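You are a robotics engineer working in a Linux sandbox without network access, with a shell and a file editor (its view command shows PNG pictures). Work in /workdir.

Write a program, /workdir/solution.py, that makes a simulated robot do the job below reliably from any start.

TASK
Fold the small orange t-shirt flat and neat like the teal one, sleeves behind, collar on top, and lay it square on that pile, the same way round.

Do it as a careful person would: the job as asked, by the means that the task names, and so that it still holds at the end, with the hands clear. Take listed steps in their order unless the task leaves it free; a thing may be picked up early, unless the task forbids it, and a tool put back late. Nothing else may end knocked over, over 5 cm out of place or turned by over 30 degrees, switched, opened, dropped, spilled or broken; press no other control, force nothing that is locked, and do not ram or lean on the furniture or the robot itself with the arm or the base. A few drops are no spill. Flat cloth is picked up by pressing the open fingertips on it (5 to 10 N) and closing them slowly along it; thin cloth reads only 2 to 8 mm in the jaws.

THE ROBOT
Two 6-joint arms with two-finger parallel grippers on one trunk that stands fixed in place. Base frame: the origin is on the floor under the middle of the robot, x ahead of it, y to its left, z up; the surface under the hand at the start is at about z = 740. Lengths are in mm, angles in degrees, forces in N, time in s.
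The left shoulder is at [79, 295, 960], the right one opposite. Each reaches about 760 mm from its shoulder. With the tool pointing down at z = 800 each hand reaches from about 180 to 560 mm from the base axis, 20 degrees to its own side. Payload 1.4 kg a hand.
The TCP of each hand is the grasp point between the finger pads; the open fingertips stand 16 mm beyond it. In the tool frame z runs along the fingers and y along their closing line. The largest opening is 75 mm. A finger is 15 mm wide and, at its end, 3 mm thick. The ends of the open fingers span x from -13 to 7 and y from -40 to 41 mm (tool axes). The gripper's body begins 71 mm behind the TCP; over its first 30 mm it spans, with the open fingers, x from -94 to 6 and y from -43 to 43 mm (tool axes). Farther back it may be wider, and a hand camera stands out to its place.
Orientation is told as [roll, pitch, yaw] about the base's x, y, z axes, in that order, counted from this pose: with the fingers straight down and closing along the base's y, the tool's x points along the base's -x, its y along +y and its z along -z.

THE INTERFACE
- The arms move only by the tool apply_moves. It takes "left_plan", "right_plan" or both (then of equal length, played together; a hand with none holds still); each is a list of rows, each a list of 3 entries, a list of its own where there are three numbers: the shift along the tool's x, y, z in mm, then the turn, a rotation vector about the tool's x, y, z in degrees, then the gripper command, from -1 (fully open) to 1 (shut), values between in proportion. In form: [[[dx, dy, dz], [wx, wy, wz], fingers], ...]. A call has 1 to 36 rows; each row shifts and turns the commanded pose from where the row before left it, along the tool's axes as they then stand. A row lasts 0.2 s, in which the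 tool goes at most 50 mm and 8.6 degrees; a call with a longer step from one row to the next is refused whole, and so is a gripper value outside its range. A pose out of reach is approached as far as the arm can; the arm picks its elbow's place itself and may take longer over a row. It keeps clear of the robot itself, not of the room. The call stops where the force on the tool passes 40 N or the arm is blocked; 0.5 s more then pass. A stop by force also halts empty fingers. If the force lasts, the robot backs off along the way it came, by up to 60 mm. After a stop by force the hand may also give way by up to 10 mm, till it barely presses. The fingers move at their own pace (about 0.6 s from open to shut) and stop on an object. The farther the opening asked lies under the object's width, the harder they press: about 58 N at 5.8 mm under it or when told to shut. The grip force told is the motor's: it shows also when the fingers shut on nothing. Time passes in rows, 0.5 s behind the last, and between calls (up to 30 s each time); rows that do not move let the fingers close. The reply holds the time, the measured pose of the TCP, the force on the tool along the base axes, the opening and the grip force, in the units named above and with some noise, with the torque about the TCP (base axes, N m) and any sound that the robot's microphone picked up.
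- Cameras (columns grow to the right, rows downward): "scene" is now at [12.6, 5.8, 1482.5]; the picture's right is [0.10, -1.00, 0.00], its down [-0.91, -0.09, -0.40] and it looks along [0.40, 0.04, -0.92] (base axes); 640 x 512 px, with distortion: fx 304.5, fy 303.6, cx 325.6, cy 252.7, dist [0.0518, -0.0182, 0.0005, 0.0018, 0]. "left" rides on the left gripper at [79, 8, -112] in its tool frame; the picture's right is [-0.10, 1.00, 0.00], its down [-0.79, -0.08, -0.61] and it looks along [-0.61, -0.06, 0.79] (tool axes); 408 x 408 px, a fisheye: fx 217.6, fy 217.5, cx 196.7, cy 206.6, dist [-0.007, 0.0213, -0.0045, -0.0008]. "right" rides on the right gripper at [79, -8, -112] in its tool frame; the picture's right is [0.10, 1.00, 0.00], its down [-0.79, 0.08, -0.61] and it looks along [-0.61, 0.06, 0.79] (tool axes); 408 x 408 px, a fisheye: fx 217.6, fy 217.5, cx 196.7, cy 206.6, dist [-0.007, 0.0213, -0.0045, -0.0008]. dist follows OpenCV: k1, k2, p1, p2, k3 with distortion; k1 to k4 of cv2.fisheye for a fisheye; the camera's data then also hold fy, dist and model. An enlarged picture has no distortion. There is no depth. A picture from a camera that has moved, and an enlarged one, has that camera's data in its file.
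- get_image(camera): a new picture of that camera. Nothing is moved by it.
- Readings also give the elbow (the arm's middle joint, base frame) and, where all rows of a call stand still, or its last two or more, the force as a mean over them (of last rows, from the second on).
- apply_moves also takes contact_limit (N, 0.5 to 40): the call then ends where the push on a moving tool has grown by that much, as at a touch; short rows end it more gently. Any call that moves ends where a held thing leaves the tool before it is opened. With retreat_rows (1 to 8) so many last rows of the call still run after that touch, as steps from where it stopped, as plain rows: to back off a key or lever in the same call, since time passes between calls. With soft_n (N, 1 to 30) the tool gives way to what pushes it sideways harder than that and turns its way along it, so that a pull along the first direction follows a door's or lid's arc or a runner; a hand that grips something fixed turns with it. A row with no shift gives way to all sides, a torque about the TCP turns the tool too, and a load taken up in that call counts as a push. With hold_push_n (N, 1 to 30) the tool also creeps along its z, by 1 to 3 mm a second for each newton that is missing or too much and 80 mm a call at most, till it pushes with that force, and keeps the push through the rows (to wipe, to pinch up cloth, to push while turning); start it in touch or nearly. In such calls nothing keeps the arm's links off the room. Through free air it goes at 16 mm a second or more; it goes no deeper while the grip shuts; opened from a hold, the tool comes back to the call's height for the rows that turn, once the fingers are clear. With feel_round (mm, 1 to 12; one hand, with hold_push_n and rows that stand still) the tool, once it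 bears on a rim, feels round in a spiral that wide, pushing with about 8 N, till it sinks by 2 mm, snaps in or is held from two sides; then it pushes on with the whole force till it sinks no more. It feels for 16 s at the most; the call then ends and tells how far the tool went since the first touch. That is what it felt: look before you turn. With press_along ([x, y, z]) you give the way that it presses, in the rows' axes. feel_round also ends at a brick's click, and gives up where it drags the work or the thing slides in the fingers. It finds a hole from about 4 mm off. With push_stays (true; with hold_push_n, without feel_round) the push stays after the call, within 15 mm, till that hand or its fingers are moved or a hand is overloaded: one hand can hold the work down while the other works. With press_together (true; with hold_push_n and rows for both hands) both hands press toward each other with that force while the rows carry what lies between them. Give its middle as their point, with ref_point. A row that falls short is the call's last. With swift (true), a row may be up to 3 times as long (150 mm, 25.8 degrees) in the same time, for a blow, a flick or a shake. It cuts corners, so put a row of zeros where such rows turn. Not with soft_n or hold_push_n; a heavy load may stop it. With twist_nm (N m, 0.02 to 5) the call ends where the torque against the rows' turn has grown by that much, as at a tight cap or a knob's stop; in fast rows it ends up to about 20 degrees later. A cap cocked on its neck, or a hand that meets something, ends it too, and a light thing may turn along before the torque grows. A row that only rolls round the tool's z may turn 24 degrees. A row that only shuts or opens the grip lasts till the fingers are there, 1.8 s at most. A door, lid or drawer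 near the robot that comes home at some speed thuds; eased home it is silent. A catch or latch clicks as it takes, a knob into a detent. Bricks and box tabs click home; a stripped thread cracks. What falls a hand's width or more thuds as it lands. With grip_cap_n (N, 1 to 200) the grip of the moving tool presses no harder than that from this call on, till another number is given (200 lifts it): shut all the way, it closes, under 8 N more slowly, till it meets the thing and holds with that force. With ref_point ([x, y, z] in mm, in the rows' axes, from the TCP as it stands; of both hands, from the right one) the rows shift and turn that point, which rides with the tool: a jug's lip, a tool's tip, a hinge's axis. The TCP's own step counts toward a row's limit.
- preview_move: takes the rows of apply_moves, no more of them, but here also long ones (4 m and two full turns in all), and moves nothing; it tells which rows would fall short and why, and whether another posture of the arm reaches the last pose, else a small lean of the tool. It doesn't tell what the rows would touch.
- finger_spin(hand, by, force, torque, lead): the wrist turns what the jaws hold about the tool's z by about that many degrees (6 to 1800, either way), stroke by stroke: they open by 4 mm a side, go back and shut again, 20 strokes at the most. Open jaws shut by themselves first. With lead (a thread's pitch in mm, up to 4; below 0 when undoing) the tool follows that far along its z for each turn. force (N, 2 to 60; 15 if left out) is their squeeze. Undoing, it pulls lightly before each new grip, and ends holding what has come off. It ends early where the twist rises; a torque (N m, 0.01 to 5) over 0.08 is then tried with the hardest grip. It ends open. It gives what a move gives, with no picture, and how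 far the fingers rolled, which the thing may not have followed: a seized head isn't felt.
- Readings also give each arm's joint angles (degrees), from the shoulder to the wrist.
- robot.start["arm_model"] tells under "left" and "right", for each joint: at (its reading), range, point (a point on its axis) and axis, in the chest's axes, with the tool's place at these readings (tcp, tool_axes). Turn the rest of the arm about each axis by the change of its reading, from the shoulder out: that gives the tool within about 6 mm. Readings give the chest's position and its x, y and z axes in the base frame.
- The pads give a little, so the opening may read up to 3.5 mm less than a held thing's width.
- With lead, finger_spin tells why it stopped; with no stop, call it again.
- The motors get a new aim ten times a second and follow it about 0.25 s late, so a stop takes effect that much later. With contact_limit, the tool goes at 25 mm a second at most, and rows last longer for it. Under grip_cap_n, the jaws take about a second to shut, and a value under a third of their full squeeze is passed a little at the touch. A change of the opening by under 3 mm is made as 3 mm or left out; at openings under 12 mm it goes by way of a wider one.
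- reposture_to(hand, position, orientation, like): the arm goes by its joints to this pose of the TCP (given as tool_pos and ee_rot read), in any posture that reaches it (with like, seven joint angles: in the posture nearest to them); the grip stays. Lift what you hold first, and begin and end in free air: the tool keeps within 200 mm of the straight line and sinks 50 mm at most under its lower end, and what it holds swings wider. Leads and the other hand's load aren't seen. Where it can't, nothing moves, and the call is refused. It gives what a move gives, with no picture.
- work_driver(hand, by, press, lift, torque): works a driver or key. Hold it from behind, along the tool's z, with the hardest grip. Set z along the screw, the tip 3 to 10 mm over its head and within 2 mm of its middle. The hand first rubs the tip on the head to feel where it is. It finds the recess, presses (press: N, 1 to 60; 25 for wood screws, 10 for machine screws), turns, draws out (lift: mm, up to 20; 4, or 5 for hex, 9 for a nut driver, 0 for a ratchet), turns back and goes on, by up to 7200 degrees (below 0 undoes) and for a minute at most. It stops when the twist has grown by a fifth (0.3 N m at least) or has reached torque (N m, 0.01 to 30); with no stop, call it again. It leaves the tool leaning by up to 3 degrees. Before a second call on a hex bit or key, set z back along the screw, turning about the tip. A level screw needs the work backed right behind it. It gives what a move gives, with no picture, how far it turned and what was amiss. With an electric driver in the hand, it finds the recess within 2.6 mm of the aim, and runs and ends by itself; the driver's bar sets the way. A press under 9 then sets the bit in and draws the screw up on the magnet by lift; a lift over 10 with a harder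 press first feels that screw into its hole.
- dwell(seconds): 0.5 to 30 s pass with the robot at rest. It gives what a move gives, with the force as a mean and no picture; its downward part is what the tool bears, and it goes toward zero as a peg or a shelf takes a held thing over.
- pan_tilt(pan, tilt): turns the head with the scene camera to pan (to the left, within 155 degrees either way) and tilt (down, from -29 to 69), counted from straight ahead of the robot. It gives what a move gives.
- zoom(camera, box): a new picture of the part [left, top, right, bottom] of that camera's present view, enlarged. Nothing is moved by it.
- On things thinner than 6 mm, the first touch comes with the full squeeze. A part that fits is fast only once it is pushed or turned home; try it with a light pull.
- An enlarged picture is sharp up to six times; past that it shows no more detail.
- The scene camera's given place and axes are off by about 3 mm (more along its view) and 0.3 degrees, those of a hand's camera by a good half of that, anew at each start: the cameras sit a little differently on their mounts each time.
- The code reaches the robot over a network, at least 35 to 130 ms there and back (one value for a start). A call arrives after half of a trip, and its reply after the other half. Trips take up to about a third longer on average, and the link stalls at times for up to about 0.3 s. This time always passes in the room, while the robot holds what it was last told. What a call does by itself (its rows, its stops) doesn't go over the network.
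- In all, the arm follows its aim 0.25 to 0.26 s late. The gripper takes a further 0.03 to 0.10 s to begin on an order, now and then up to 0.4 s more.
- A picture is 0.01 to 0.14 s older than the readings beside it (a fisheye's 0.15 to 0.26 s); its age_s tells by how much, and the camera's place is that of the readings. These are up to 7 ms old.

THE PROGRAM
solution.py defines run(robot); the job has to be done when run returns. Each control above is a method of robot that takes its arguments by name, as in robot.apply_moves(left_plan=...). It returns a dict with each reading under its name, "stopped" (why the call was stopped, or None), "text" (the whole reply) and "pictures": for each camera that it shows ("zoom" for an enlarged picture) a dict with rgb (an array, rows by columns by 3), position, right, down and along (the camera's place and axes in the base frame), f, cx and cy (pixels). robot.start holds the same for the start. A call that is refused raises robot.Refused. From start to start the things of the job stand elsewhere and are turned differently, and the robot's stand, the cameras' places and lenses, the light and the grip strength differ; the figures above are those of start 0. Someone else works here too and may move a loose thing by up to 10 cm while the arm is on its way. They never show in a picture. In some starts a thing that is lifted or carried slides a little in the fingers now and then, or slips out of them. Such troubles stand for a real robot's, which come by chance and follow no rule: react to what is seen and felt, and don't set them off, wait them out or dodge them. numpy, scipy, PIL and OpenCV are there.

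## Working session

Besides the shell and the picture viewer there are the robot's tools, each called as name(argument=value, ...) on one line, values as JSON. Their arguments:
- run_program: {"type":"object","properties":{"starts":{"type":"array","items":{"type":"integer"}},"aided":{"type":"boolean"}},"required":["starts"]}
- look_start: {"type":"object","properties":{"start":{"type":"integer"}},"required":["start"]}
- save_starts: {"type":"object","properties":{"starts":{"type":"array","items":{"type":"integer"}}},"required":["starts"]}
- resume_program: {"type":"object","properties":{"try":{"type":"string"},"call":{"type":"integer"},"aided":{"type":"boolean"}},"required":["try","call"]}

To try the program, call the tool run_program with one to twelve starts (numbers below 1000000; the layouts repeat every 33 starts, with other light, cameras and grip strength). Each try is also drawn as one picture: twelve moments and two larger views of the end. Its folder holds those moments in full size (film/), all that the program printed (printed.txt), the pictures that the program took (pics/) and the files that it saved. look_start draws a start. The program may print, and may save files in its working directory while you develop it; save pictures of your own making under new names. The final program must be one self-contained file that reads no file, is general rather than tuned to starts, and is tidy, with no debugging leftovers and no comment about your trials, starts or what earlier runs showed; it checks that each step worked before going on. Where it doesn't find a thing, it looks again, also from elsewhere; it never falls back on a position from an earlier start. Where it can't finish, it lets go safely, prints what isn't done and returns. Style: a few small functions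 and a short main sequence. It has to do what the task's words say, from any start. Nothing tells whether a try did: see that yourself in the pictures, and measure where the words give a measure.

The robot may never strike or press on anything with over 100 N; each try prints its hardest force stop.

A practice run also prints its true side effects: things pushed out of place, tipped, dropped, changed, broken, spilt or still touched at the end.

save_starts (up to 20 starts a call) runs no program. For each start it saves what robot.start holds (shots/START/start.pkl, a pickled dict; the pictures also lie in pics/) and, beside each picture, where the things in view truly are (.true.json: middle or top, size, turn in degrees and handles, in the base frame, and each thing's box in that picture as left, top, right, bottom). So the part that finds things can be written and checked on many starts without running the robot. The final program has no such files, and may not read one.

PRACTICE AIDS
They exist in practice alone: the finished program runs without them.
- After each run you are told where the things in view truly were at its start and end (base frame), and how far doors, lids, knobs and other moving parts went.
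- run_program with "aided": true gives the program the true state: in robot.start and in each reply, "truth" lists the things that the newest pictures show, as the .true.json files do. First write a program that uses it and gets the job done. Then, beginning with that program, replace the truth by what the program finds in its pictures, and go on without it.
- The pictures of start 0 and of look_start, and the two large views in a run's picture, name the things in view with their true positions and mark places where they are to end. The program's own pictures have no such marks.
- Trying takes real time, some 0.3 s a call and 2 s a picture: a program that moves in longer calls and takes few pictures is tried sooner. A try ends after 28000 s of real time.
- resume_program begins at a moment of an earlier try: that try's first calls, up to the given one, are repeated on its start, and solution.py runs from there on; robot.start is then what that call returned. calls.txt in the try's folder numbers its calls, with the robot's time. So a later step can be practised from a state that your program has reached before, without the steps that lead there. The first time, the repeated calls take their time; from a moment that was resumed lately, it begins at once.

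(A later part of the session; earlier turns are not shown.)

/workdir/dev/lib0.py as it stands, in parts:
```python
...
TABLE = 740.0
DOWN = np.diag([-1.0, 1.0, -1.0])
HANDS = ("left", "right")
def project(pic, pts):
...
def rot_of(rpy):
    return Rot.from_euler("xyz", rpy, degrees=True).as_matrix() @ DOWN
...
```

```bash
cd /workdir; ls runs/004_start0 runs/004_start0/*/; grep -v -E "^(right_|chest|head|left_(elb|joint|torque))" runs/004_start0/printed.txt | cut -c1-250 | head -120; cat runs/004_start0/calls.txt | cut -c1-200 | head -8
```

```text
runs/004_start0:
calls.txt
film
film.png
pics
printed.txt
solution.py

runs/004_start0/film/:
00_0s.png
01_5s.png
02_11s.png
03_11s.png
04_17s.png
05_26s.png
06_28s.png
07_30s.png
08_33s.png
09_33s.png
10_38s.png
11_38s.png

runs/004_start0/pics/:
000_left.json
000_left.png
000_right.json
000_right.png
000_scene.json
000_scene.png
003_scene.json
003_scene.png
004_zoom.json
004_zoom.png
005_zoom.json
005_zoom.png
020_left.json
020_left.png
023_left.json
023_left.png
025_scene.json
025_scene.png
026_left.json
026_left.png
028_scene.json
028_scene.png
030_scene.json
030_scene.png
033_zoom.json
033_zoom.png
/workdir/runs/004_start0 ['.link', 'solution.py', 'printed.txt', 'pics']
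park t=3.6 None wall 2.4
     left [299.2, 429.4, 999.7] [0.2, -0.2, 20.0] F [-1.5, -1.1, -1.0] w 75.0 0.1
     right [130.8, -598.7, 1001.0] [-0.3, 0.0, -69.7] F [-0.4, 1.8, -0.9] w 75.0 0.1
t: 3.6
left_tool_pos: [299.2, 429.4, 999.7]
left_ee_rot: [0.2, -0.2, 20.0]
left_wrist_force: [-1.5, -1.1, -1.0]
left_grip_width: 75.0
left_gripper_force: 0.1
left joints allow a turn about the tool's z of: [110.0, -130.0]
right joints allow a turn about the tool's z of: [130.0, -110.0]
[]
t: 4.8
left_tool_pos: [299.2, 429.5, 999.7]
left_ee_rot: [0.2, -0.3, 20.0]
left_wrist_force: [-0.8, -1.0, 0.3]
left_grip_width: 75.0
left_gripper_force: 0.1
taken dict_keys(['stopped', 'text', 'taken', 'truth', 'pictures'])
{'position': array([  17.3,  -11.2, 1487.3]), 'right': array([-0.1734, -0.9848,  0.    ]), 'down': array([-0.8696,  0.1531, -0.4694]), 'along': array([ 0.4622, -0.0814, -0.883 ]), 'f': 653.3, 'cx': 439.3, 'cy': 274.4, 'age_s': 0.052, 'rgb': (512, 640
{'position': array([  17.3,  -11.2, 1487.3]), 'right': array([-0.1734, -0.9848,  0.    ]), 'down': array([-0.8696,  0.1532, -0.4694]), 'along': array([ 0.4622, -0.0814, -0.883 ]), 'f': 1302.7, 'cx': -128.5, 'cy': 412.1, 'age_s': 0.032, 'rgb': (512, 6
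zoomed t=4.8 None wall 6.1
     left [299.2, 429.5, 999.7] [0.2, -0.3, 20.0] F [-0.8, -1.0, 0.3] w 75.0 0.1
     right [130.8, -598.9, 1001.0] [-0.3, -0.1, -69.7] F [-0.4, 0.6, -0.4] w 75.0 0.1
still t=5.9 None wall 6.5
     left [299.2, 429.6, 999.7] [0.2, -0.3, 20.0] F [-0.8, -0.5, -0.7] w 75.0 0.0
     right [130.8, -598.9, 1001.0] [-0.3, -0.1, -69.7] F [-0.8, 2.0, -0.5] w 75.0 0.0
still t=6.6 None wall 7.0
     left [299.3, 429.6, 999.8] [0.2, -0.3, 20.0] F [-1.3, -0.5, -1.1] w 75.0 0.0
     right [130.8, -599.0, 1001.0] [-0.3, -0.1, -69.7] F [-0.5, 1.8, -0.4] w 75.0 0.1
still t=7.4 None wall 7.5
     left [299.3, 429.6, 999.8] [0.2, -0.3, 20.0] F [-2.4, -0.5, -0.6] w 75.0 0.2
     right [130.8, -599.0, 1001.1] [-0.3, -0.1, -69.7] F [-0.6, 0.7, -2.0] w 75.0 0.1
down10 t=8.2 None wall 8.1
     left [300.2, 430.2, 993.5] [0.2, -0.4, 20.0] F [-0.3, 0.2, 0.3] w 75.0 0.0
     right [130.7, -599.1, 1001.1] [-0.3, -0.1, -69.8] F [-1.1, 1.0, -1.2] w 75.0 0.1
down10 t=9.0 None wall 8.6
     left [299.2, 430.4, 982.6] [0.2, -0.2, 20.0] F [0.9, 0.3, 1.2] w 75.0 0.0
     right [130.7, -599.1, 1001.1] [-0.3, -0.1, -69.8] F [-0.3, 1.2, -1.4] w 75.0 0.2
down10 t=9.7 None wall 9.1
     left [299.8, 430.8, 972.8] [0.2, -0.4, 20.0] F [-0.1, 1.0, 0.9] w 75.0 0.1
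     right [130.7, -599.1, 1001.1] [-0.3, -0.1, -69.8] F [-0.4, 0.6, -0.9] w 75.0 0.0
up10 t=10.5 None wall 9.6
     left [298.2, 429.9, 978.9] [0.1, 0.1, 20.0] F [-2.3, -0.9, -0.7] w 75.0 0.1
     right [130.7, -599.2, 1001.1] [-0.3, -0.1, -69.8] F [-0.3, 2.3, -0.6] w 75.0 0.1
up10 t=11.3 None wall 10.8
     left [298.7, 430.2, 988.3] [0.1, 0.0, 20.0] F [-1.2, -1.3, -0.8] w 75.0 0.1
     right [130.7, -599.2, 1001.1] [-0.3, -0.1, -69.8] F [-0.6, 1.3, -0.5] w 75.0 0.1
up10 t=12.1 None wall 11.3
     left [299.2, 429.7, 999.6] [0.2, -0.2, 19.9] F [-1.2, 0.2, -0.4] w 75.0 0.1
     right [130.7, -599.2, 1001.1] [-0.3, -0.1, -69.8] F [-0.3, 1.8, -1.0] w 75.0 0.2
above t=14.0 None wall 12.5
     left [377.1, 290.9, 804.4] [-0.4, -0.4, 19.8] F [-0.5, 0.5, 1.3] w 38.0 0.0
     right [130.7, -599.3, 1001.3] [-0.3, -0.1, -69.8] F [-0.1, 0.9, 0.1] w 75.0 0.1
touch t=17.1 stopped in row 12 (left hand): the force on the tool changed by as much as was asked; the commanded pose now lies on the row's line, as far along as the tool got wall 18.3
     left [375.6, 289.9, 759.6] [0.0, 0.3, 20.5] F [2.0, -0.7, 0.0] w 37.0 0.1
     right [131.0, -599.5, 1001.5] [-0.3, -0.2, -69.7] F [0.0, 0.2, 0.4] w 75.0 0.1
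t: 17.1
left_tool_pos: [375.6, 289.9, 759.6]
left_ee_rot: [0.0, 0.3, 20.5]
left_wrist_force: [2.0, -0.7, 0.0]
left_grip_width: 37.0
left_gripper_force: 0.1
left joints allow a turn about the tool's z of: [140.0, -100.0]
stopped in row 12 (left hand): the force on the tool changed by as much as was asked; the commanded pose now lies on the row's line, as far along as the tool got
press t=18.5 None wall 25.9
     left [375.3, 289.8, 757.5] [-0.1, 0.2, 20.4] F [-0.1, -0.3, 7.0] w 37.0 0.1
     right [130.9, -599.4, 1001.5] [-0.3, -0.2, -69.7] F [-0.1, 0.3, -0.2] w 75.0 0.1
t: 18.5
left_tool_pos: [375.3, 289.8, 757.5]
left_ee_rot: [-0.1, 0.2, 20.4]
left_wrist_force: [-0.1, -0.3, 7.0]
left_mean force: [-0.02, 0.38, 4.0]
left_grip_width: 37.0
left_gripper_force: 0.1
left joints allow a turn about the tool's z of: [140.0, -100.0]
shut t=26.4 None wall 65.3
     left [375.9, 288.3, 757.1] [-0.3, 0.3, 20.3] F [-0.5, 0.2, 8.4] w 3.8 16.5
     right [130.9, -599.4, 1001.5] [-0.3, -0.2, -69.7] F [-0.8, -0.5, 0.1] w 75.0 0.1
t: 26.4
left_tool_pos: [375.9, 288.3, 757.1]
left_ee_rot: [-0.3, 0.3, 20.3]
left_wrist_force: [-0.5, 0.2, 8.4]
left_mean force: [-0.72, 0.54, 8.23]
left_grip_width: 3.8
left_gripper_force: 16.5
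left joints allow a turn about the tool's z of: [140.0, -100.0]
lift t=28.0 None wall 76.2
     left [371.4, 259.4, 818.3] [0.1, 0.9, 19.7] F [1.3, 0.3, -1.5] w 3.5 16.0
     right [130.8, -599.4, 1001.5] [-0.3, -0.2, -69.7] F [0.9, -0.4, 0.2] w 75.0 0.0
over t=30.2 None wall 89.8
     left [358.3, 137.3, 869.4] [0.3, -0.4, 20.3] F [2.9, -0.5, 0.3] w 3.8 16.4
     right [130.8, -599.5, 1001.4] [-0.3, -0.2, -69.7] F [-0.5, 0.5, 0.6] w 75.0 0.0
down t=32.5 None wall 104.0
     left [335.8, 31.1, 776.3] [0.2, -0.2, 19.9] F [-2.0, 2.1, 1.1] w 3.8 16.2
     right [130.9, -599.4, 1001.5] [-0.3, -0.2, -69.7] F [0.1, -0.1, -0.6] w 75.0 0.0
park t=37.5 None wall 117.4
     left [298.5, 429.1, 1001.9] [-0.2, -0.5, 20.2] F [-2.2, -1.6, -1.7] w 74.8 0.0
     right [130.8, -599.4, 1001.4] [-0.3, -0.2, -69.7] F [0.1, 0.4, 0.2] w 75.0 0.0
left hand would fall short: row 1 (row 1: joint 4 at its end (1 is at the shoulder); short by 368.0 mm and 0.0 degrees; no clear posture reaches the last pose from here)
1 3.6 s apply_moves
2 4.8 s pan_tilt
3 4.9 s get_image
4 5.0 s zoom
5 5.1 s zoom
6 5.9 s apply_moves
7 6.6 s apply_moves
8 7.4 s apply_moves
```

View /workdir/runs/004_start0/film.png

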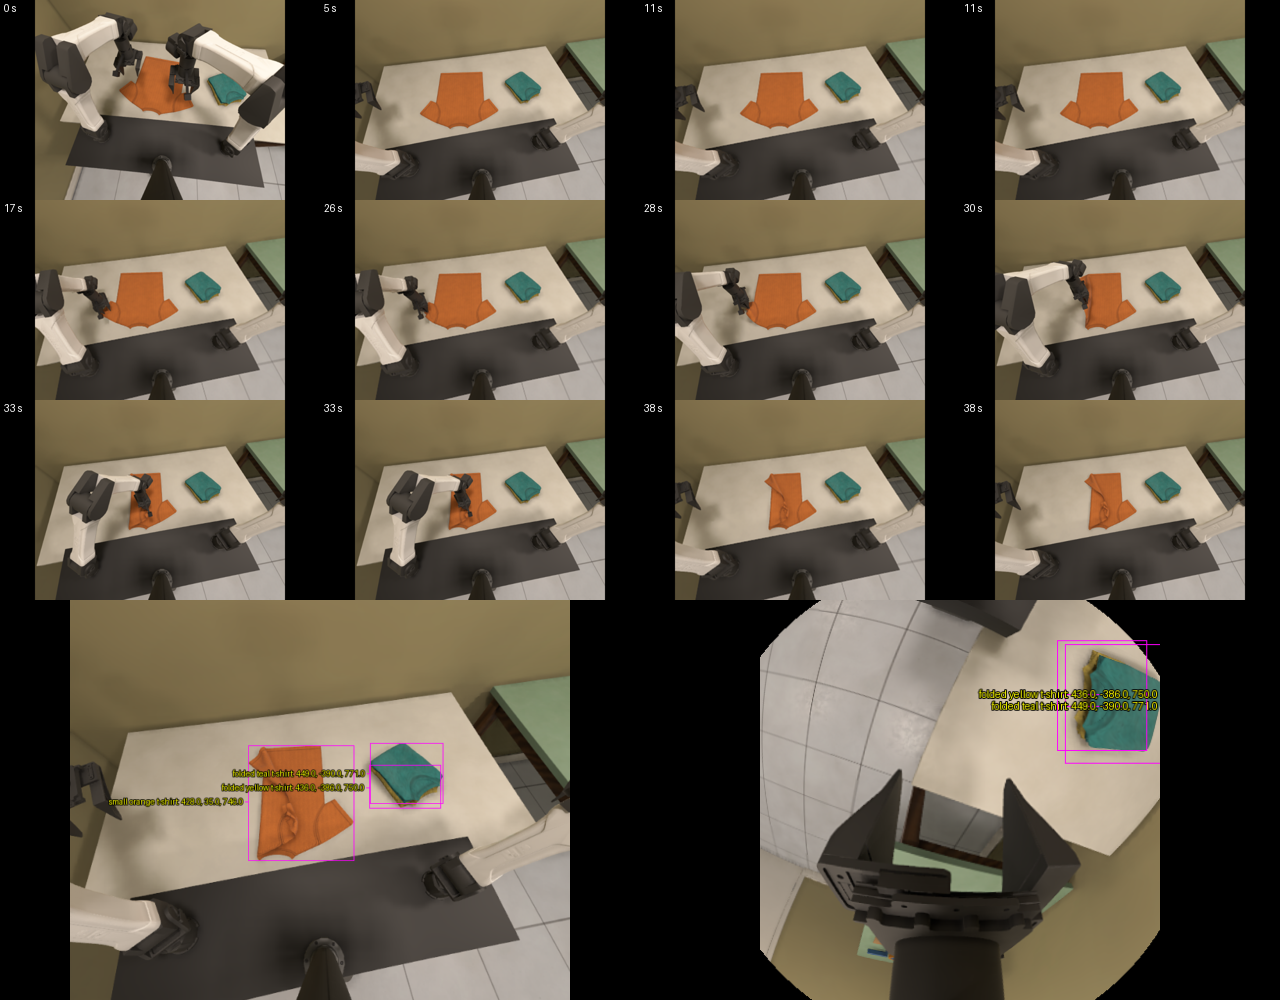

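```bash
cd /workdir; python3 -c "
import cv2,numpy as np
d='runs/004_start0/pics/'
a=[cv2.imread(d+n+'.png') for n in ['004_zoom','005_zoom','033_zoom']]
b=[cv2.resize(cv2.imread(d+n+'.png'),(640,640))[:512] for n in ['020_left','023_left','026_left']]
cv2.imwrite('dev/a.png',np.vstack([np.hstack(a),np.hstack(b)]))"
```

```text
(no output)
```

View /workdir/dev/a.png

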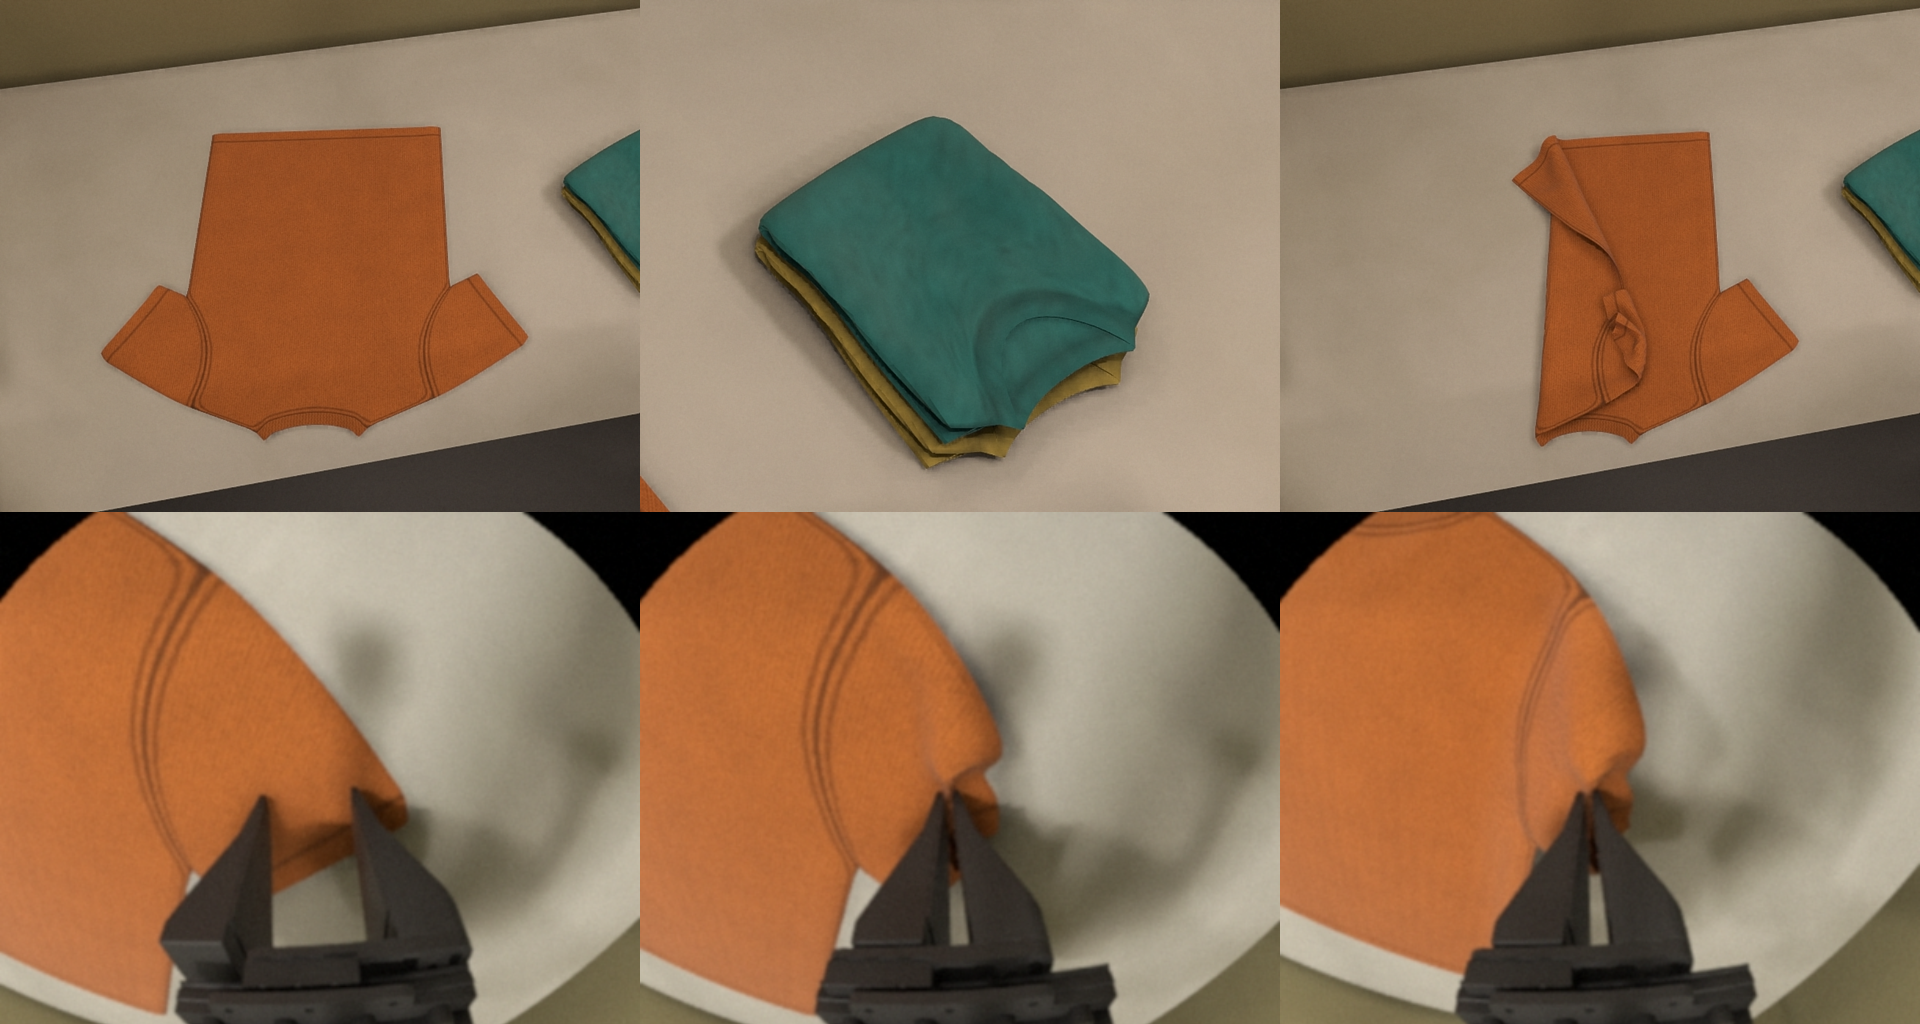

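```bash
cd /workdir; which gcc g++ clang cc; python3 -c "import numba" ; python3 -c "import mujoco"; python3 -c "import matplotlib; print('mpl')"; cat > dev/util.py <<'E'
import sys,json,glob,os; sys.path.insert(0,'/workdir/dev')
import numpy as np, cv2
def load(path):
    path=path[:-4] if path.endswith('.png') else path
    p=json.load(open(path+'.json'))
    p={k:(np.array(v) if isinstance(v,list) else v) for k,v in p.items()}
    p['rgb']=cv2.imread(path+'.png')[:,:,::-1].copy()
    return p
E
cat > dev/m1.py <<'E'
from util import *
from lib0 import *
p=load('runs/004_start0/pics/004_zoom')
def tv(p,c,ang,z,hu,hv,res):
    a=np.radians(ang); eu=np.array([np.cos(a),np.sin(a)]); ev=np.array([-eu[1],eu[0]])
    U,V=np.meshgrid(np.arange(hu,-hu,-res),np.arange(hv,-hv,-res),indexing='ij')
    P=np.array(c)+U[...,None]*eu+V[...,None]*ev
    uv=project(p,np.dstack([P,np.full_like(U,z)])).astype(np.float32)
    return cv2.remap(p['rgb'],uv[...,0],uv[...,1],cv2.INTER_CUBIC)
hem=np.array([674.5,36]);neck=np.array([244,95]);d=hem-neck;ang=np.degrees(np.arctan2(d[1],d[0]));print(np.linalg.norm(d),ang)
im=tv(p,hem,ang,743,500,300,0.5)[900:]
m=((im[...,0].astype(int)-im[...,2])>65).astype(np.uint8)
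c=max(cv2.findContours(m,0,1)[0],key=cv2.contourArea)
ap=cv2.approxPolyDP(c,2.5,True)[:,0]
print([(50-y*.5,300-x*.5) for x,y in ap.tolist()], cv2.contourArea(c)/4)
q=load('runs/004_start0/pics/005_zoom')
im2=tv(q,[449,-390],24,778,275,150,0.5)
for u in (-114.5,114.5): cv2.line(im2,(0,int((275-u)*2)),(600,int((275-u)*2)),(255,0,0),1)
for v in (-94.5,94.5): cv2.line(im2,(int((150-v)*2),0),(int((150-v)*2),1100),(255,0,0),1)
cv2.imwrite('dev/a.png',np.hstack([im,im2])[:,:,::-1])
E
python3 dev/m1.py
```

```text
434.5241650357319 -7.803767024902175
[(-5.5, -160.0), (-2.0, -150.5), (-3.5, 157.0), (-5.5, 167.5), (-10.0, 170.0), (-244.5, 169.0), (-267.0, 170.5), (-268.0, 173.0), (-251.5, 205.0), (-251.5, 210.0), (-337.5, 262.5), (-342.5, 262.5), (-349.0, 258.0), (-371.0, 224.5), (-402.0, 170.0), (-412.0, 148.0), (-411.0, 143.0), (-418.0, 132.0), (-442.5, 69.5), (-453.5, 57.5), (-445.0, 45.0), (-438.5, 12.0), (-440.5, -23.0), (-445.0, -39.5), (-453.0, -49.0), (-453.5, -52.0), (-443.0, -61.5), (-402.5, -160.5), (-350.0, -248.5), (-342.5, -255.0), (-338.0, -256.0), (-250.5, -200.5), (-252.0, -193.0), (-266.5, -165.5), (-265.0, -163.0)] 159503.625which: no gcc in (/usr/local/sbin:/usr/local/bin:/usr/sbin:/usr/bin:/sbin:/bin)
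which: no g++ in (/usr/local/sbin:/usr/local/bin:/usr/sbin:/usr/bin:/sbin:/bin)
which: no clang in (/usr/local/sbin:/usr/local/bin:/usr/sbin:/usr/bin:/sbin:/bin)
which: no cc in (/usr/local/sbin:/usr/local/bin:/usr/sbin:/usr/bin:/sbin:/bin)
Traceback (most recent call last):
  File "<string>", line 1, in <module>
    import numba
ModuleNotFoundError: No module named 'numba'
Traceback (most recent call last):
  File "<string>", line 1, in <module>
    import matplotlib; print('mpl')
    ^^^^^^^^^^^^^^^^^
ModuleNotFoundError: No module named 'matplotlib'
```

View /workdir/dev/a.png

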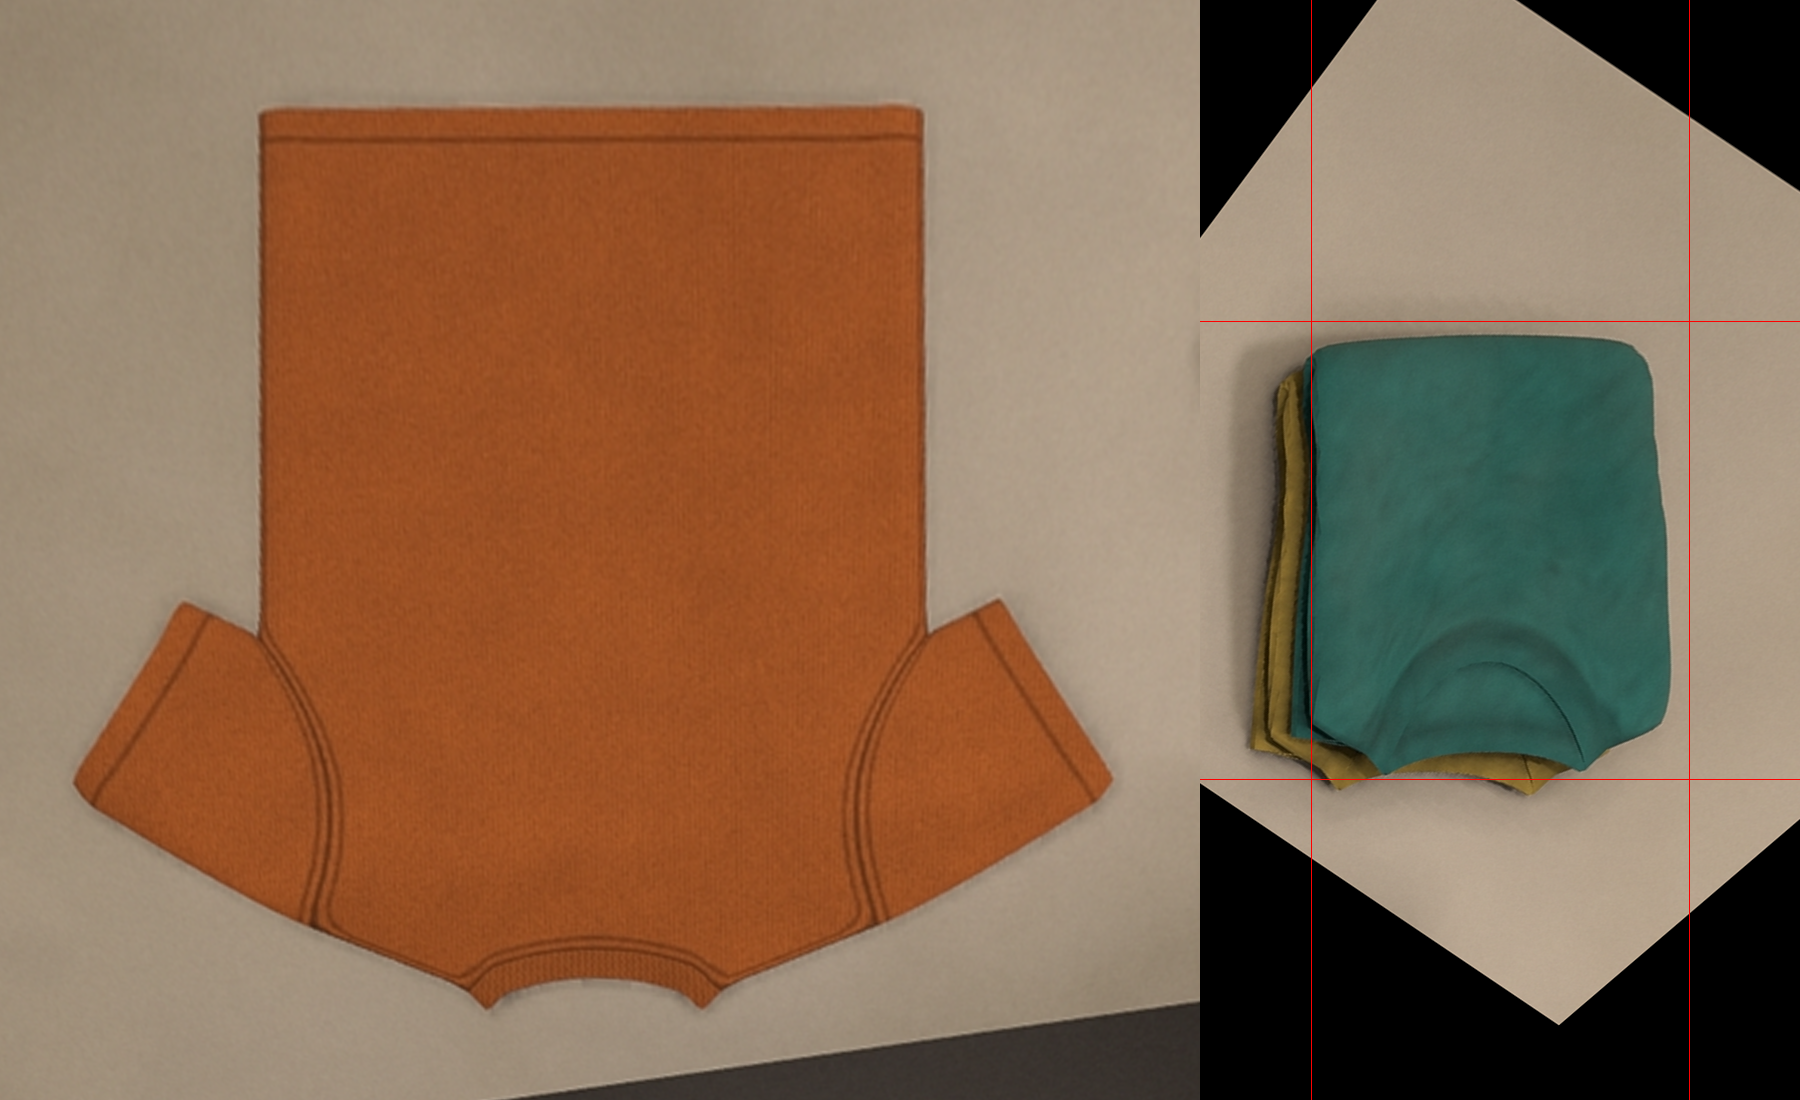

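```bash
cd /workdir; cat > dev/lib1.py <<'E'

BASE = {"left": np.array([60.0, 300.0, 960.0]), "right": np.array([60.0, -300.0, 960.0])}
UP = np.array([0.0, 0.0, 1.0])

def unit(deg):
    return np.array([np.cos(np.radians(deg)), np.sin(np.radians(deg)), 0.0])

def turn(axis, deg):
    return Rot.from_rotvec(np.asarray(axis, float) * np.radians(deg)).as_matrix()

def tool(yaw, pitch=0.0, roll=0.0):
    """yaw about z; pitch>0: fingers point along heading yaw; roll>0: fingers point to its left."""
    return turn(UP, yaw) @ turn([1, 0, 0], roll) @ turn([0, 1, 0], -pitch) @ DOWN

def joints(hand, tip, R):
    w = tip - 182.4 * R[:, 2] - 43.7 * R[:, 0] - BASE[hand]
    q1 = np.degrees(np.arctan2(w[1], w[0]))
    e, n = unit(q1), unit(q1 + 90)
    z = R[:, 2]
    q5 = np.degrees(np.arcsin(np.clip(z @ n, -1, 1)))
    a = np.arctan2(z @ e, -z[2])
    r, h = np.hypot(w[0], w[1]) - 20 - 74 * np.sin(a), w[2] + 74 * np.cos(a)
    d = np.hypot(r, h)
    bend = np.arccos(np.clip((d * d - 264.0**2 - 252.3**2) / (2 * 264.0 * 252.3), -1, 1))
    q2 = np.degrees(np.arctan2(r, h) - np.arctan2(252.3 * np.sin(bend), 264.0 + 252.3 * np.cos(bend)))
    q3 = np.degrees(bend) + 13.8
    q4 = 180 - np.degrees(a) - q2 - q3
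    x0 = -e * np.cos(a) - UP * np.sin(a)
    q6 = np.degrees(np.arctan2(np.cross(R[:, 0], x0) @ z, x0 @ R[:, 0]))
    return d, np.array([q1, q2, q3, q4, q5, q6])

def margin(hand, tip, R):
    d, q = joints(hand, tip, R)
    return min((512 - d) / 2, 118 - q[1], 175 - q[2], 88 - abs(q[3]), 88 - abs(q[4]), 118 - abs(q[5]))

class Arms:
    def __init__(self, robot):
        self.robot, self.last = robot, robot.start
        self.grip = {h: 1 - robot.start[h + "_grip_width"] / 37.5 if robot.start[h + "_grip_width"] > 15 else 1.0 for h in HANDS}
        self.cmd = {h: self.read(h) for h in HANDS}
        self.t0 = time.time()

    def read(self, h):
        R = rot_of(self.last[h + "_ee_rot"])
        return np.array(self.last[h + "_tool_pos"]) + 16 * R[:, 2], R

    def play(self, paths, step=40.0, **opts):
        """paths: hand -> list of (fingertip, axes[, opening mm]); all of the same length."""
        plans = {h: [] for h in paths}
        for k in range(len(next(iter(paths.values())))):
            n = 1
            for h, path in paths.items():
                (p0, R0), (p1, R1) = self.cmd[h], path[k][:2]
                ang = np.degrees(Rot.from_matrix(R0.T @ R1).magnitude())
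                n = max(n, int(np.ceil(max(np.linalg.norm(p1 - p0) / step, ang / 8.4) - 1e-6)))
            for h, path in paths.items():
                (p0, R0), (p1, R1) = self.cmd[h], path[k][:2]
                if margin(h, p1, R1) < 0:
                    print("  !! margin", h, k, np.round(p1), np.round(joints(h, p1, R1)[0]), np.round(joints(h, p1, R1)[1]))
                g0 = self.grip[h]
                g1 = float(np.clip(1 - path[k][2] / 37.5, -1, 1)) if len(path[k]) > 2 else g0
                rv = Rot.from_matrix(R0.T @ R1).as_rotvec() / n
                Ra = R0
                for i in range(n):
                    Rb = Ra @ Rot.from_rotvec(rv).as_matrix()
                    shift = (p1 - p0) / n - 16 * (Rb[:, 2] - Ra[:, 2])
                    plans[h].append([(Ra.T @ shift).tolist(), np.degrees(rv).tolist(), g0 + (g1 - g0) * (i + 1) / n])
                    Ra = Rb
                self.cmd[h], self.grip[h] = (np.array(p1, float), R1), g1
        for i in range(0, len(next(iter(plans.values()))), 36):
            self.last = self.robot.apply_moves(**{h + "_plan": p[i:i + 36] for h, p in plans.items()}, **opts)
            if self.last["stopped"]:
                print("  stopped:", self.last["stopped"][:110])
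                for h in paths:
                    self.cmd[h] = self.read(h)
                return False
        return True

    def show(self, tag, hands=HANDS):
        r = self.last
        print("%s t=%.1f wall=%.0f" % (tag, r["t"], time.time() - self.t0), end="")
        for h in hands:
            p, R = self.read(h)
            print(" |", h[0], np.round(p).astype(int), "err", np.round(p - self.cmd[h][0]).astype(int), "F", r[h + "_wrist_force"], "w", r[h + "_grip_width"], r[h + "_gripper_force"], end="")
        print()

PARK = {"left": (np.array([270, 440, 980.]), tool(25)), "right": (np.array([130, -600, 980.]), tool(-70))}

def park(A, hands=HANDS):
    A.play({h: [PARK[h]] for h in hands}, step=47)

def snap(A, c, half=300):
    pic = A.robot.get_image(camera="scene")["pictures"]["scene"] if not hasattr(A, "pic") else A.pic
    A.pic = pic
    uv = project(pic, [[c[0] + i * half, c[1] + j * half, 745] for i in (-1, 1) for j in (-1, 1)])
    lo, hi = np.maximum(uv.min(0), 0), np.minimum(uv.max(0), [639, 511])
    r = A.robot.zoom(camera="scene", box=[int(lo[0]), int(lo[1]), int(hi[0]), int(hi[1])])
    A.truth = r.get("truth")
    return r["pictures"]["zoom"]

def true_frame(truth):
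    t = [x for x in truth if "orange" in x["name"]][0]
    hem = (np.array(t["own_corners"][0]) + t["own_corners"][1]) / 2
    d = hem - t["neck"]
    ang = np.degrees(np.arctan2(d[1], d[0]))
    hem[2] = TABLE
    return (lambda s, v, z=0: hem - s * unit(ang) + v * unit(ang + 90) + z * UP), ang
E
cat > dev/e2.py <<'E'

def pinch(A, spots, opening, depth=10, n=5):
    A.play({h: [(p + 25 * UP, R, opening)] for h, (p, R) in spots.items()}, step=47)
    A.play({h: [(p - depth * UP, R)] for h, (p, R) in spots.items()}, step=12)
    A.show("pressed", spots)
    for h in spots: A.robot.get_image(camera=h)
    A.play({h: [(p - depth * UP, R, opening * (1 - i / n)) for i in range(1, n + 1)] for h, (p, R) in spots.items()})
    A.show("shut", spots)
    for h in spots: A.robot.get_image(camera=h)

def best(hand, p, yaw, roll):
    for k in np.arange(1, -0.01, -0.1):
        for pitch in range(0, 56, 5):
            R = tool(yaw, pitch, roll * k)
            if margin(hand, p, R) > 3:
                return R
    return tool(yaw, 55, 0)

def fold1(A, hand, P, ang, s, v, line, roll, opening, lift=0.8, yaw=0):
    sg = np.sign(v)
    p = P(s, v)
    R = best(hand, p + 25 * UP, ang + yaw, 0)
    A.play({hand: [(p + 120 * UP, best(hand, p + 120 * UP, ang + yaw, 0), opening)]}, step=47)
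    pinch(A, {hand: (p, R)}, opening)
    r = abs(v) - line
    path = []
    for t in np.linspace(0, 1, 9)[1:]:
        q = P(s, sg * (line + r * np.cos(np.pi * t)), 8 + 6 * t + lift * r * np.sin(np.pi * t))
        path.append((q, best(hand, q, ang + yaw * (1 - 2 * t), sg * roll * t)))
    A.play({hand: path[:4]}, step=25); A.show("half", [hand]); snap(A, P(220, 0))
    A.play({hand: path[4:]}, step=25); A.show("over", [hand]); snap(A, P(220, 0)); A.robot.get_image(camera=hand)
    q, R = path[-1]
    print("end z axis", R[:, 2].round(2))
    A.play({hand: [(q, R, 20), (q, R, 20), (q - 25 * R[:, 2], R), (q - 25 * R[:, 2] + 80 * UP, R)]}, step=25)

def run(robot):
    A = Arms(robot)
    P, ang = true_frame(robot.start["truth"])
    key = round(robot.start["left_tool_pos"][0])
    print(key, time.ctime())
    for h in HANDS: print(joints(h, *A.cmd[h]), robot.start[h + "_joint angles"])
    robot.pan_tilt(pan=-5, tilt=62)
    if key == 357:
        c = P(235, 0)
        def at(t, z):
            M = turn(UP, -90 * t)
            cc = c + t * np.array([0, 30, 0])
            return {"left": (cc + M @ (P(330, 95) - c) + z * UP, M @ tool(ang + 10)), "right": (cc + M @ (P(160, -95) - c) + z * UP, M @ tool(ang + 110))}
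        A.play({h: [x] for h, x in at(0, 30).items()}, step=47)
        A.play({h: [x] for h, x in at(0, -5).items()}, step=12); A.show("pressed")
        A.play({h: [at(t, -5)[h] for t in np.linspace(0, .5, 8)[1:]] for h in HANDS}); A.show("45"); snap(A, c)
        A.play({h: [at(t, -5)[h] for t in np.linspace(.5, 1, 8)[1:]] for h in HANDS}); A.show("90"); snap(A, c)
        A.play({h: [x] for h, x in at(1, 100).items()}, step=40)
        park(A); snap(A, c)
    elif key == KEY7:
        park(A, ["right"])
        fold1(A, "left", P, ang, 25, 156, 94, 50, 34)
        park(A); snap(A, P(220, 0))
        fold1(A, "left", P, ang, 295, 222, 94, 50, 34, yaw=32)
        park(A); snap(A, P(220, 0))
    else:
        park(A, ["right"])
        fold1(A, "left", P, ang, 200, 156, 94, 50, 34)
        park(A); snap(A, P(220, 0))
    print(time.ctime())
E
python3 - <<'E'
import pickle
for s in (1,7,16): print(pickle.load(open(f'/workdir/shots/{s}/start.pkl','rb'))['left_tool_pos'])
k=round(pickle.load(open('/workdir/shots/7/start.pkl','rb'))['left_tool_pos'][0])
t=open('/workdir/dev/e2.py').read().replace('KEY7',str(k)); open('/workdir/dev/e2.py','w').write(t)
E
cat dev/lib0.py dev/lib1.py dev/e2.py > solution.py
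```

```text
[357.4, 169.9, 953.0]
[307.7, 127.2, 953.2]
[319.1, 235.1, 952.4]
```

run_program(starts=[1,7,16], aided=true)

```text
start 1: the program ran to its end; ended at 15 s after 11 calls; force stops 0; side effects: none; picture: runs/005_start1/film.png
truly, at the start (base frame, mm): small orange t-shirt middle [435.0, 23.0, 742.0], its own corners (two of the hem, then the upper outer ends) [[648.0, 213.0, 742.0], [683.0, -118.0, 742.0], [347.0, -240.0, 743.0], [294.0, 262.0, 743.0]], the middle of its top edge [233.0, 2.0, 742.0], 100% lying open; folded teal t-shirt middle [364.0, -412.0, 771.0], turned 97.0 degrees; folded yellow t-shirt middle [351.0, -410.0, 750.0], turned 94.0 degrees
truly, at the end (base frame, mm): small orange t-shirt middle [436.0, 54.0, 742.0], its own corners (two of the hem, then the upper outer ends) [[646.0, -133.0, 742.0], [321.0, -206.0, 742.0], [166.0, 115.0, 742.0], [659.0, 214.0, 742.0]], the middle of its top edge [396.0, 250.0, 742.0], 100% lying open; folded teal t-shirt middle [364.0, -412.0, 771.0], turned 97.0 degrees; folded yellow t-shirt middle [351.0, -410.0, 750.0], turned 94.0 degrees
357 Sun Dec 27 09:03:51 2026
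(np.float64(415.85406294216995), array([-21.08169492,  20.40639823,  86.51410122,  72.81344295,
         0.42333577,  20.98175922])) [21.1, 20.4, 0.0, 86.4, 72.8, 90.4, 21.0]
(np.float64(408.32072228051743), array([ 30.66920168,  14.71649254,  89.29098139,  75.78466233,
        -0.23831244, -30.46903119])) [30.7, 14.8, 0.0, 89.2, 75.8, 90.3, 30.5]
pressed t=5.8 wall=6 | l [331 106 743] err [ 4 -1  8] F [0.6, 1.5, 6.7] w 75.0 0.1 | r [518 -61 745] err [ 2  3 10] F [0.4, 0.4, 2.2] w 75.0 0.0
45 t=8.1 wall=17 | l [418 168 742] err [ 1 -3  7] F [0.1, -1.3, 2.8] w 75.0 0.0 | r [442 -83 744] err [12  0  9] F [3.1, 0.5, 5.7] w 75.0 0.0
90 t=10.4 wall=33 | l [516 159 743] err [-1  1  8] F [-3.8, 2.0, 1.5] w 75.0 0.0 | r [353 -33 744] err [ 8 -2  9] F [2.8, 0.2, 3.6] w 75.0 0.0
Sun Dec 27 09:04:34 2026

start 7: the program ran to its end; ended at 42 s after 31 calls; force stops 0; side effects: none; picture: runs/005_start7/film.png
truly, at the start (base frame, mm): small orange t-shirt middle [429.0, -1.0, 742.0], its own corners (two of the hem, then the upper outer ends) [[668.0, 155.0, 742.0], [652.0, -178.0, 742.0], [302.0, -247.0, 743.0], [326.0, 257.0, 743.0]], the middle of its top edge [226.0, 9.0, 742.0], 100% lying open; folded teal t-shirt middle [415.0, -405.0, 771.0], turned 100.0 degrees; folded yellow t-shirt middle [402.0, -406.0, 750.0], turned 98.0 degrees
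truly, at the end (base frame, mm): small orange t-shirt middle [431.0, -17.0, 746.0], its own corners (two of the hem, then the upper outer ends) [[598.0, 175.0, 750.0], [663.0, -146.0, 742.0], [315.0, -230.0, 742.0], [394.0, 10.0, 758.0]], the middle of its top edge [236.0, 24.0, 742.0], 77% lying open; folded teal t-shirt middle [415.0, -405.0, 771.0], turned 100.0 degrees; folded yellow t-shirt middle [402.0, -406.0, 750.0], turned 98.0 degrees
308 Sun Dec 27 09:03:51 2026
(np.float64(394.16705487898537), array([-30.50292193,  14.49818302,  94.28706582,  70.87612542,
        -0.38122703,  30.30361215])) [30.5, 14.6, 0.0, 94.2, 70.8, 89.6, 30.2]
(np.float64(413.642489364965), array([ 33.53970754,  19.78227174,  87.33862501,  72.1870371 ,
         0.5010497 , -33.54063921])) [33.6, 19.9, 0.0, 87.2, 72.3, 89.5, 33.5]
pressed t=8.9 wall=9 | l [650 141 749] err [ 8 -4 19] F [-2.9, 0.7, 4.2] w 34.4 0.2
shut t=16.2 wall=42 | l [652 140 749] err [ 9 -5 19] F [-0.1, -0.5, 3.0] w 0.0 21.0
half t=18.0 wall=47 | l [639  84 795] err [-1  0 -6] F [5.0, -3.0, -0.7] w 0.0 21.0
over t=19.7 wall=52 | l [636  19 752] err [ 0 -2 -2] F [2.2, -2.8, -0.3] w 0.0 21.4
end z axis [ 0.83  0.29 -0.47]
pressed t=29.4 wall=70 | l [379 223 742] err [ 3 -2 12] F [-1.4, 0.6, 7.9] w 33.4 0.2
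shut t=32.1 wall=86 | l [379 222 741] err [ 3 -3 11] F [0.1, 0.0, 6.2] w 2.9 55.2
half t=34.5 wall=104 | l [371  94 854] err [ 1 -2  1] F [-3.0, 1.9, -0.8] w 2.9 55.1
over t=37.1 wall=118 | l [365 -34 755] err [ 1 -2  1] F [-0.9, 4.4, 1.4] w 2.9 55.3
end z axis [ 0.63  0.46 -0.62]
  !! margin left 3 [348. -43. 850.] 507.0 [-66.  70.  36.  89.  50.  32.]
Sun Dec 27 09:06:04 2026

start 16: the program ran to its end; ended at 19 s after 17 calls; force stops 0; side effects: none; picture: runs/005_start16/film.png
truly, at the start (base frame, mm): small orange t-shirt middle [443.0, 90.0, 742.0], its own corners (two of the hem, then the upper outer ends) [[679.0, 249.0, 742.0], [669.0, -83.0, 742.0], [321.0, -159.0, 743.0], [336.0, 346.0, 743.0]], the middle of its top edge [240.0, 96.0, 742.0], 100% lying open; folded teal t-shirt middle [436.0, -288.0, 771.0], turned 101.0 degrees; folded yellow t-shirt middle [422.0, -289.0, 750.0], turned 98.0 degrees
truly, at the end (base frame, mm): small orange t-shirt middle [445.0, 103.0, 742.0], its own corners (two of the hem, then the upper outer ends) [[679.0, 263.0, 742.0], [667.0, -69.0, 742.0], [328.0, -147.0, 742.0], [336.0, 356.0, 741.0]], the middle of its top edge [244.0, 107.0, 742.0], 100% lying open
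319 Sun Dec 27 09:03:51 2026
(np.float64(370.8747243200171), array([-12.39239849,   8.22123214, 101.99466164,  69.50173271,
         0.57468583,  12.4927277 ])) [12.3, 8.3, 0.0, 101.9, 69.5, 90.5, 12.4]
(np.float64(436.52518972999815), array([ 44.53653646,  18.06094126,  78.37018372,  83.4964507 ,
        -0.21155307, -44.53657729])) [44.5, 18.2, 0.0, 78.2, 83.6, 90.2, 44.5]
pressed t=8.2 wall=8 | l [482 245 741] err [ 4  0 11] F [-2.8, 0.7, 4.7] w 33.9 0.1
shut t=10.9 wall=24 | l [483 244 741] err [ 4 -1 11] F [-0.1, -0.4, 2.2] w 0.0 43.2
half t=12.5 wall=31 | l [475 183 800] err [-1  0  0] F [-4.4, 2.8, -0.6] w 0.0 43.2
over t=14.1 wall=34 | l [475 119 758] err [ 0 -2  4] F [-3.0, 4.1, 1.2] w 0.0 42.9
end z axis [ 0.36  0.71 -0.6 ]
  !! margin left 2 [466. 103. 769.] 513.0 [-42.  83.  27.  88.  50.  39.]
  !! margin left 3 [466. 103. 849.] 519.0 [-42.  81.  14. 103.  50.  39.]
Sun Dec 27 09:04:32 2026
```

```bash
cd /workdir; cat > dev/mont.py <<'E'
# usage: mont.py out cols size run:pattern ...   (zoom pictures raw; hand pictures cropped)
from util import *
import fnmatch
out,cols,size=sys.argv[1],int(sys.argv[2]),int(sys.argv[3])
tiles=[]
for a in sys.argv[4:]:
    run,_,pat=a.partition(':')
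    d=sorted(glob.glob(f'/workdir/runs/{run}*'))[0] if not os.path.isdir(f'/workdir/runs/{run}') else f'/workdir/runs/{run}'
    for f in sorted(glob.glob(d+'/pics/*.png')):
        n=os.path.basename(f)[:-4]
        if n.startswith('000'): continue
        if not any(fnmatch.fnmatch(n,'*'+p+'*') for p in (pat or '*').split(',')): continue
        im=cv2.imread(f)
        if 'left' in n or 'right' in n: im=im[90:290,75:325]
        im=cv2.resize(im,(size,size*4//5),interpolation=cv2.INTER_AREA if im.shape[1]>size else cv2.INTER_CUBIC)
        cv2.putText(im,os.path.basename(d).split('start')[-1]+' '+n,(3,14),0,0.45,(255,255,255),1,cv2.LINE_AA)
        tiles.append(im)
while len(tiles)%cols: tiles.append(np.zeros_like(tiles[0]))
cv2.imwrite(f'/workdir/dev/{out}.png',np.vstack([np.hstack(tiles[i:i+cols]) for i in range(0,len(tiles),cols)]))
E
python3 dev/mont.py a 5 360 005_start1:zoom 005_start7:zoom,left 005_start16:zoom,left
```

```text
(no output)
```

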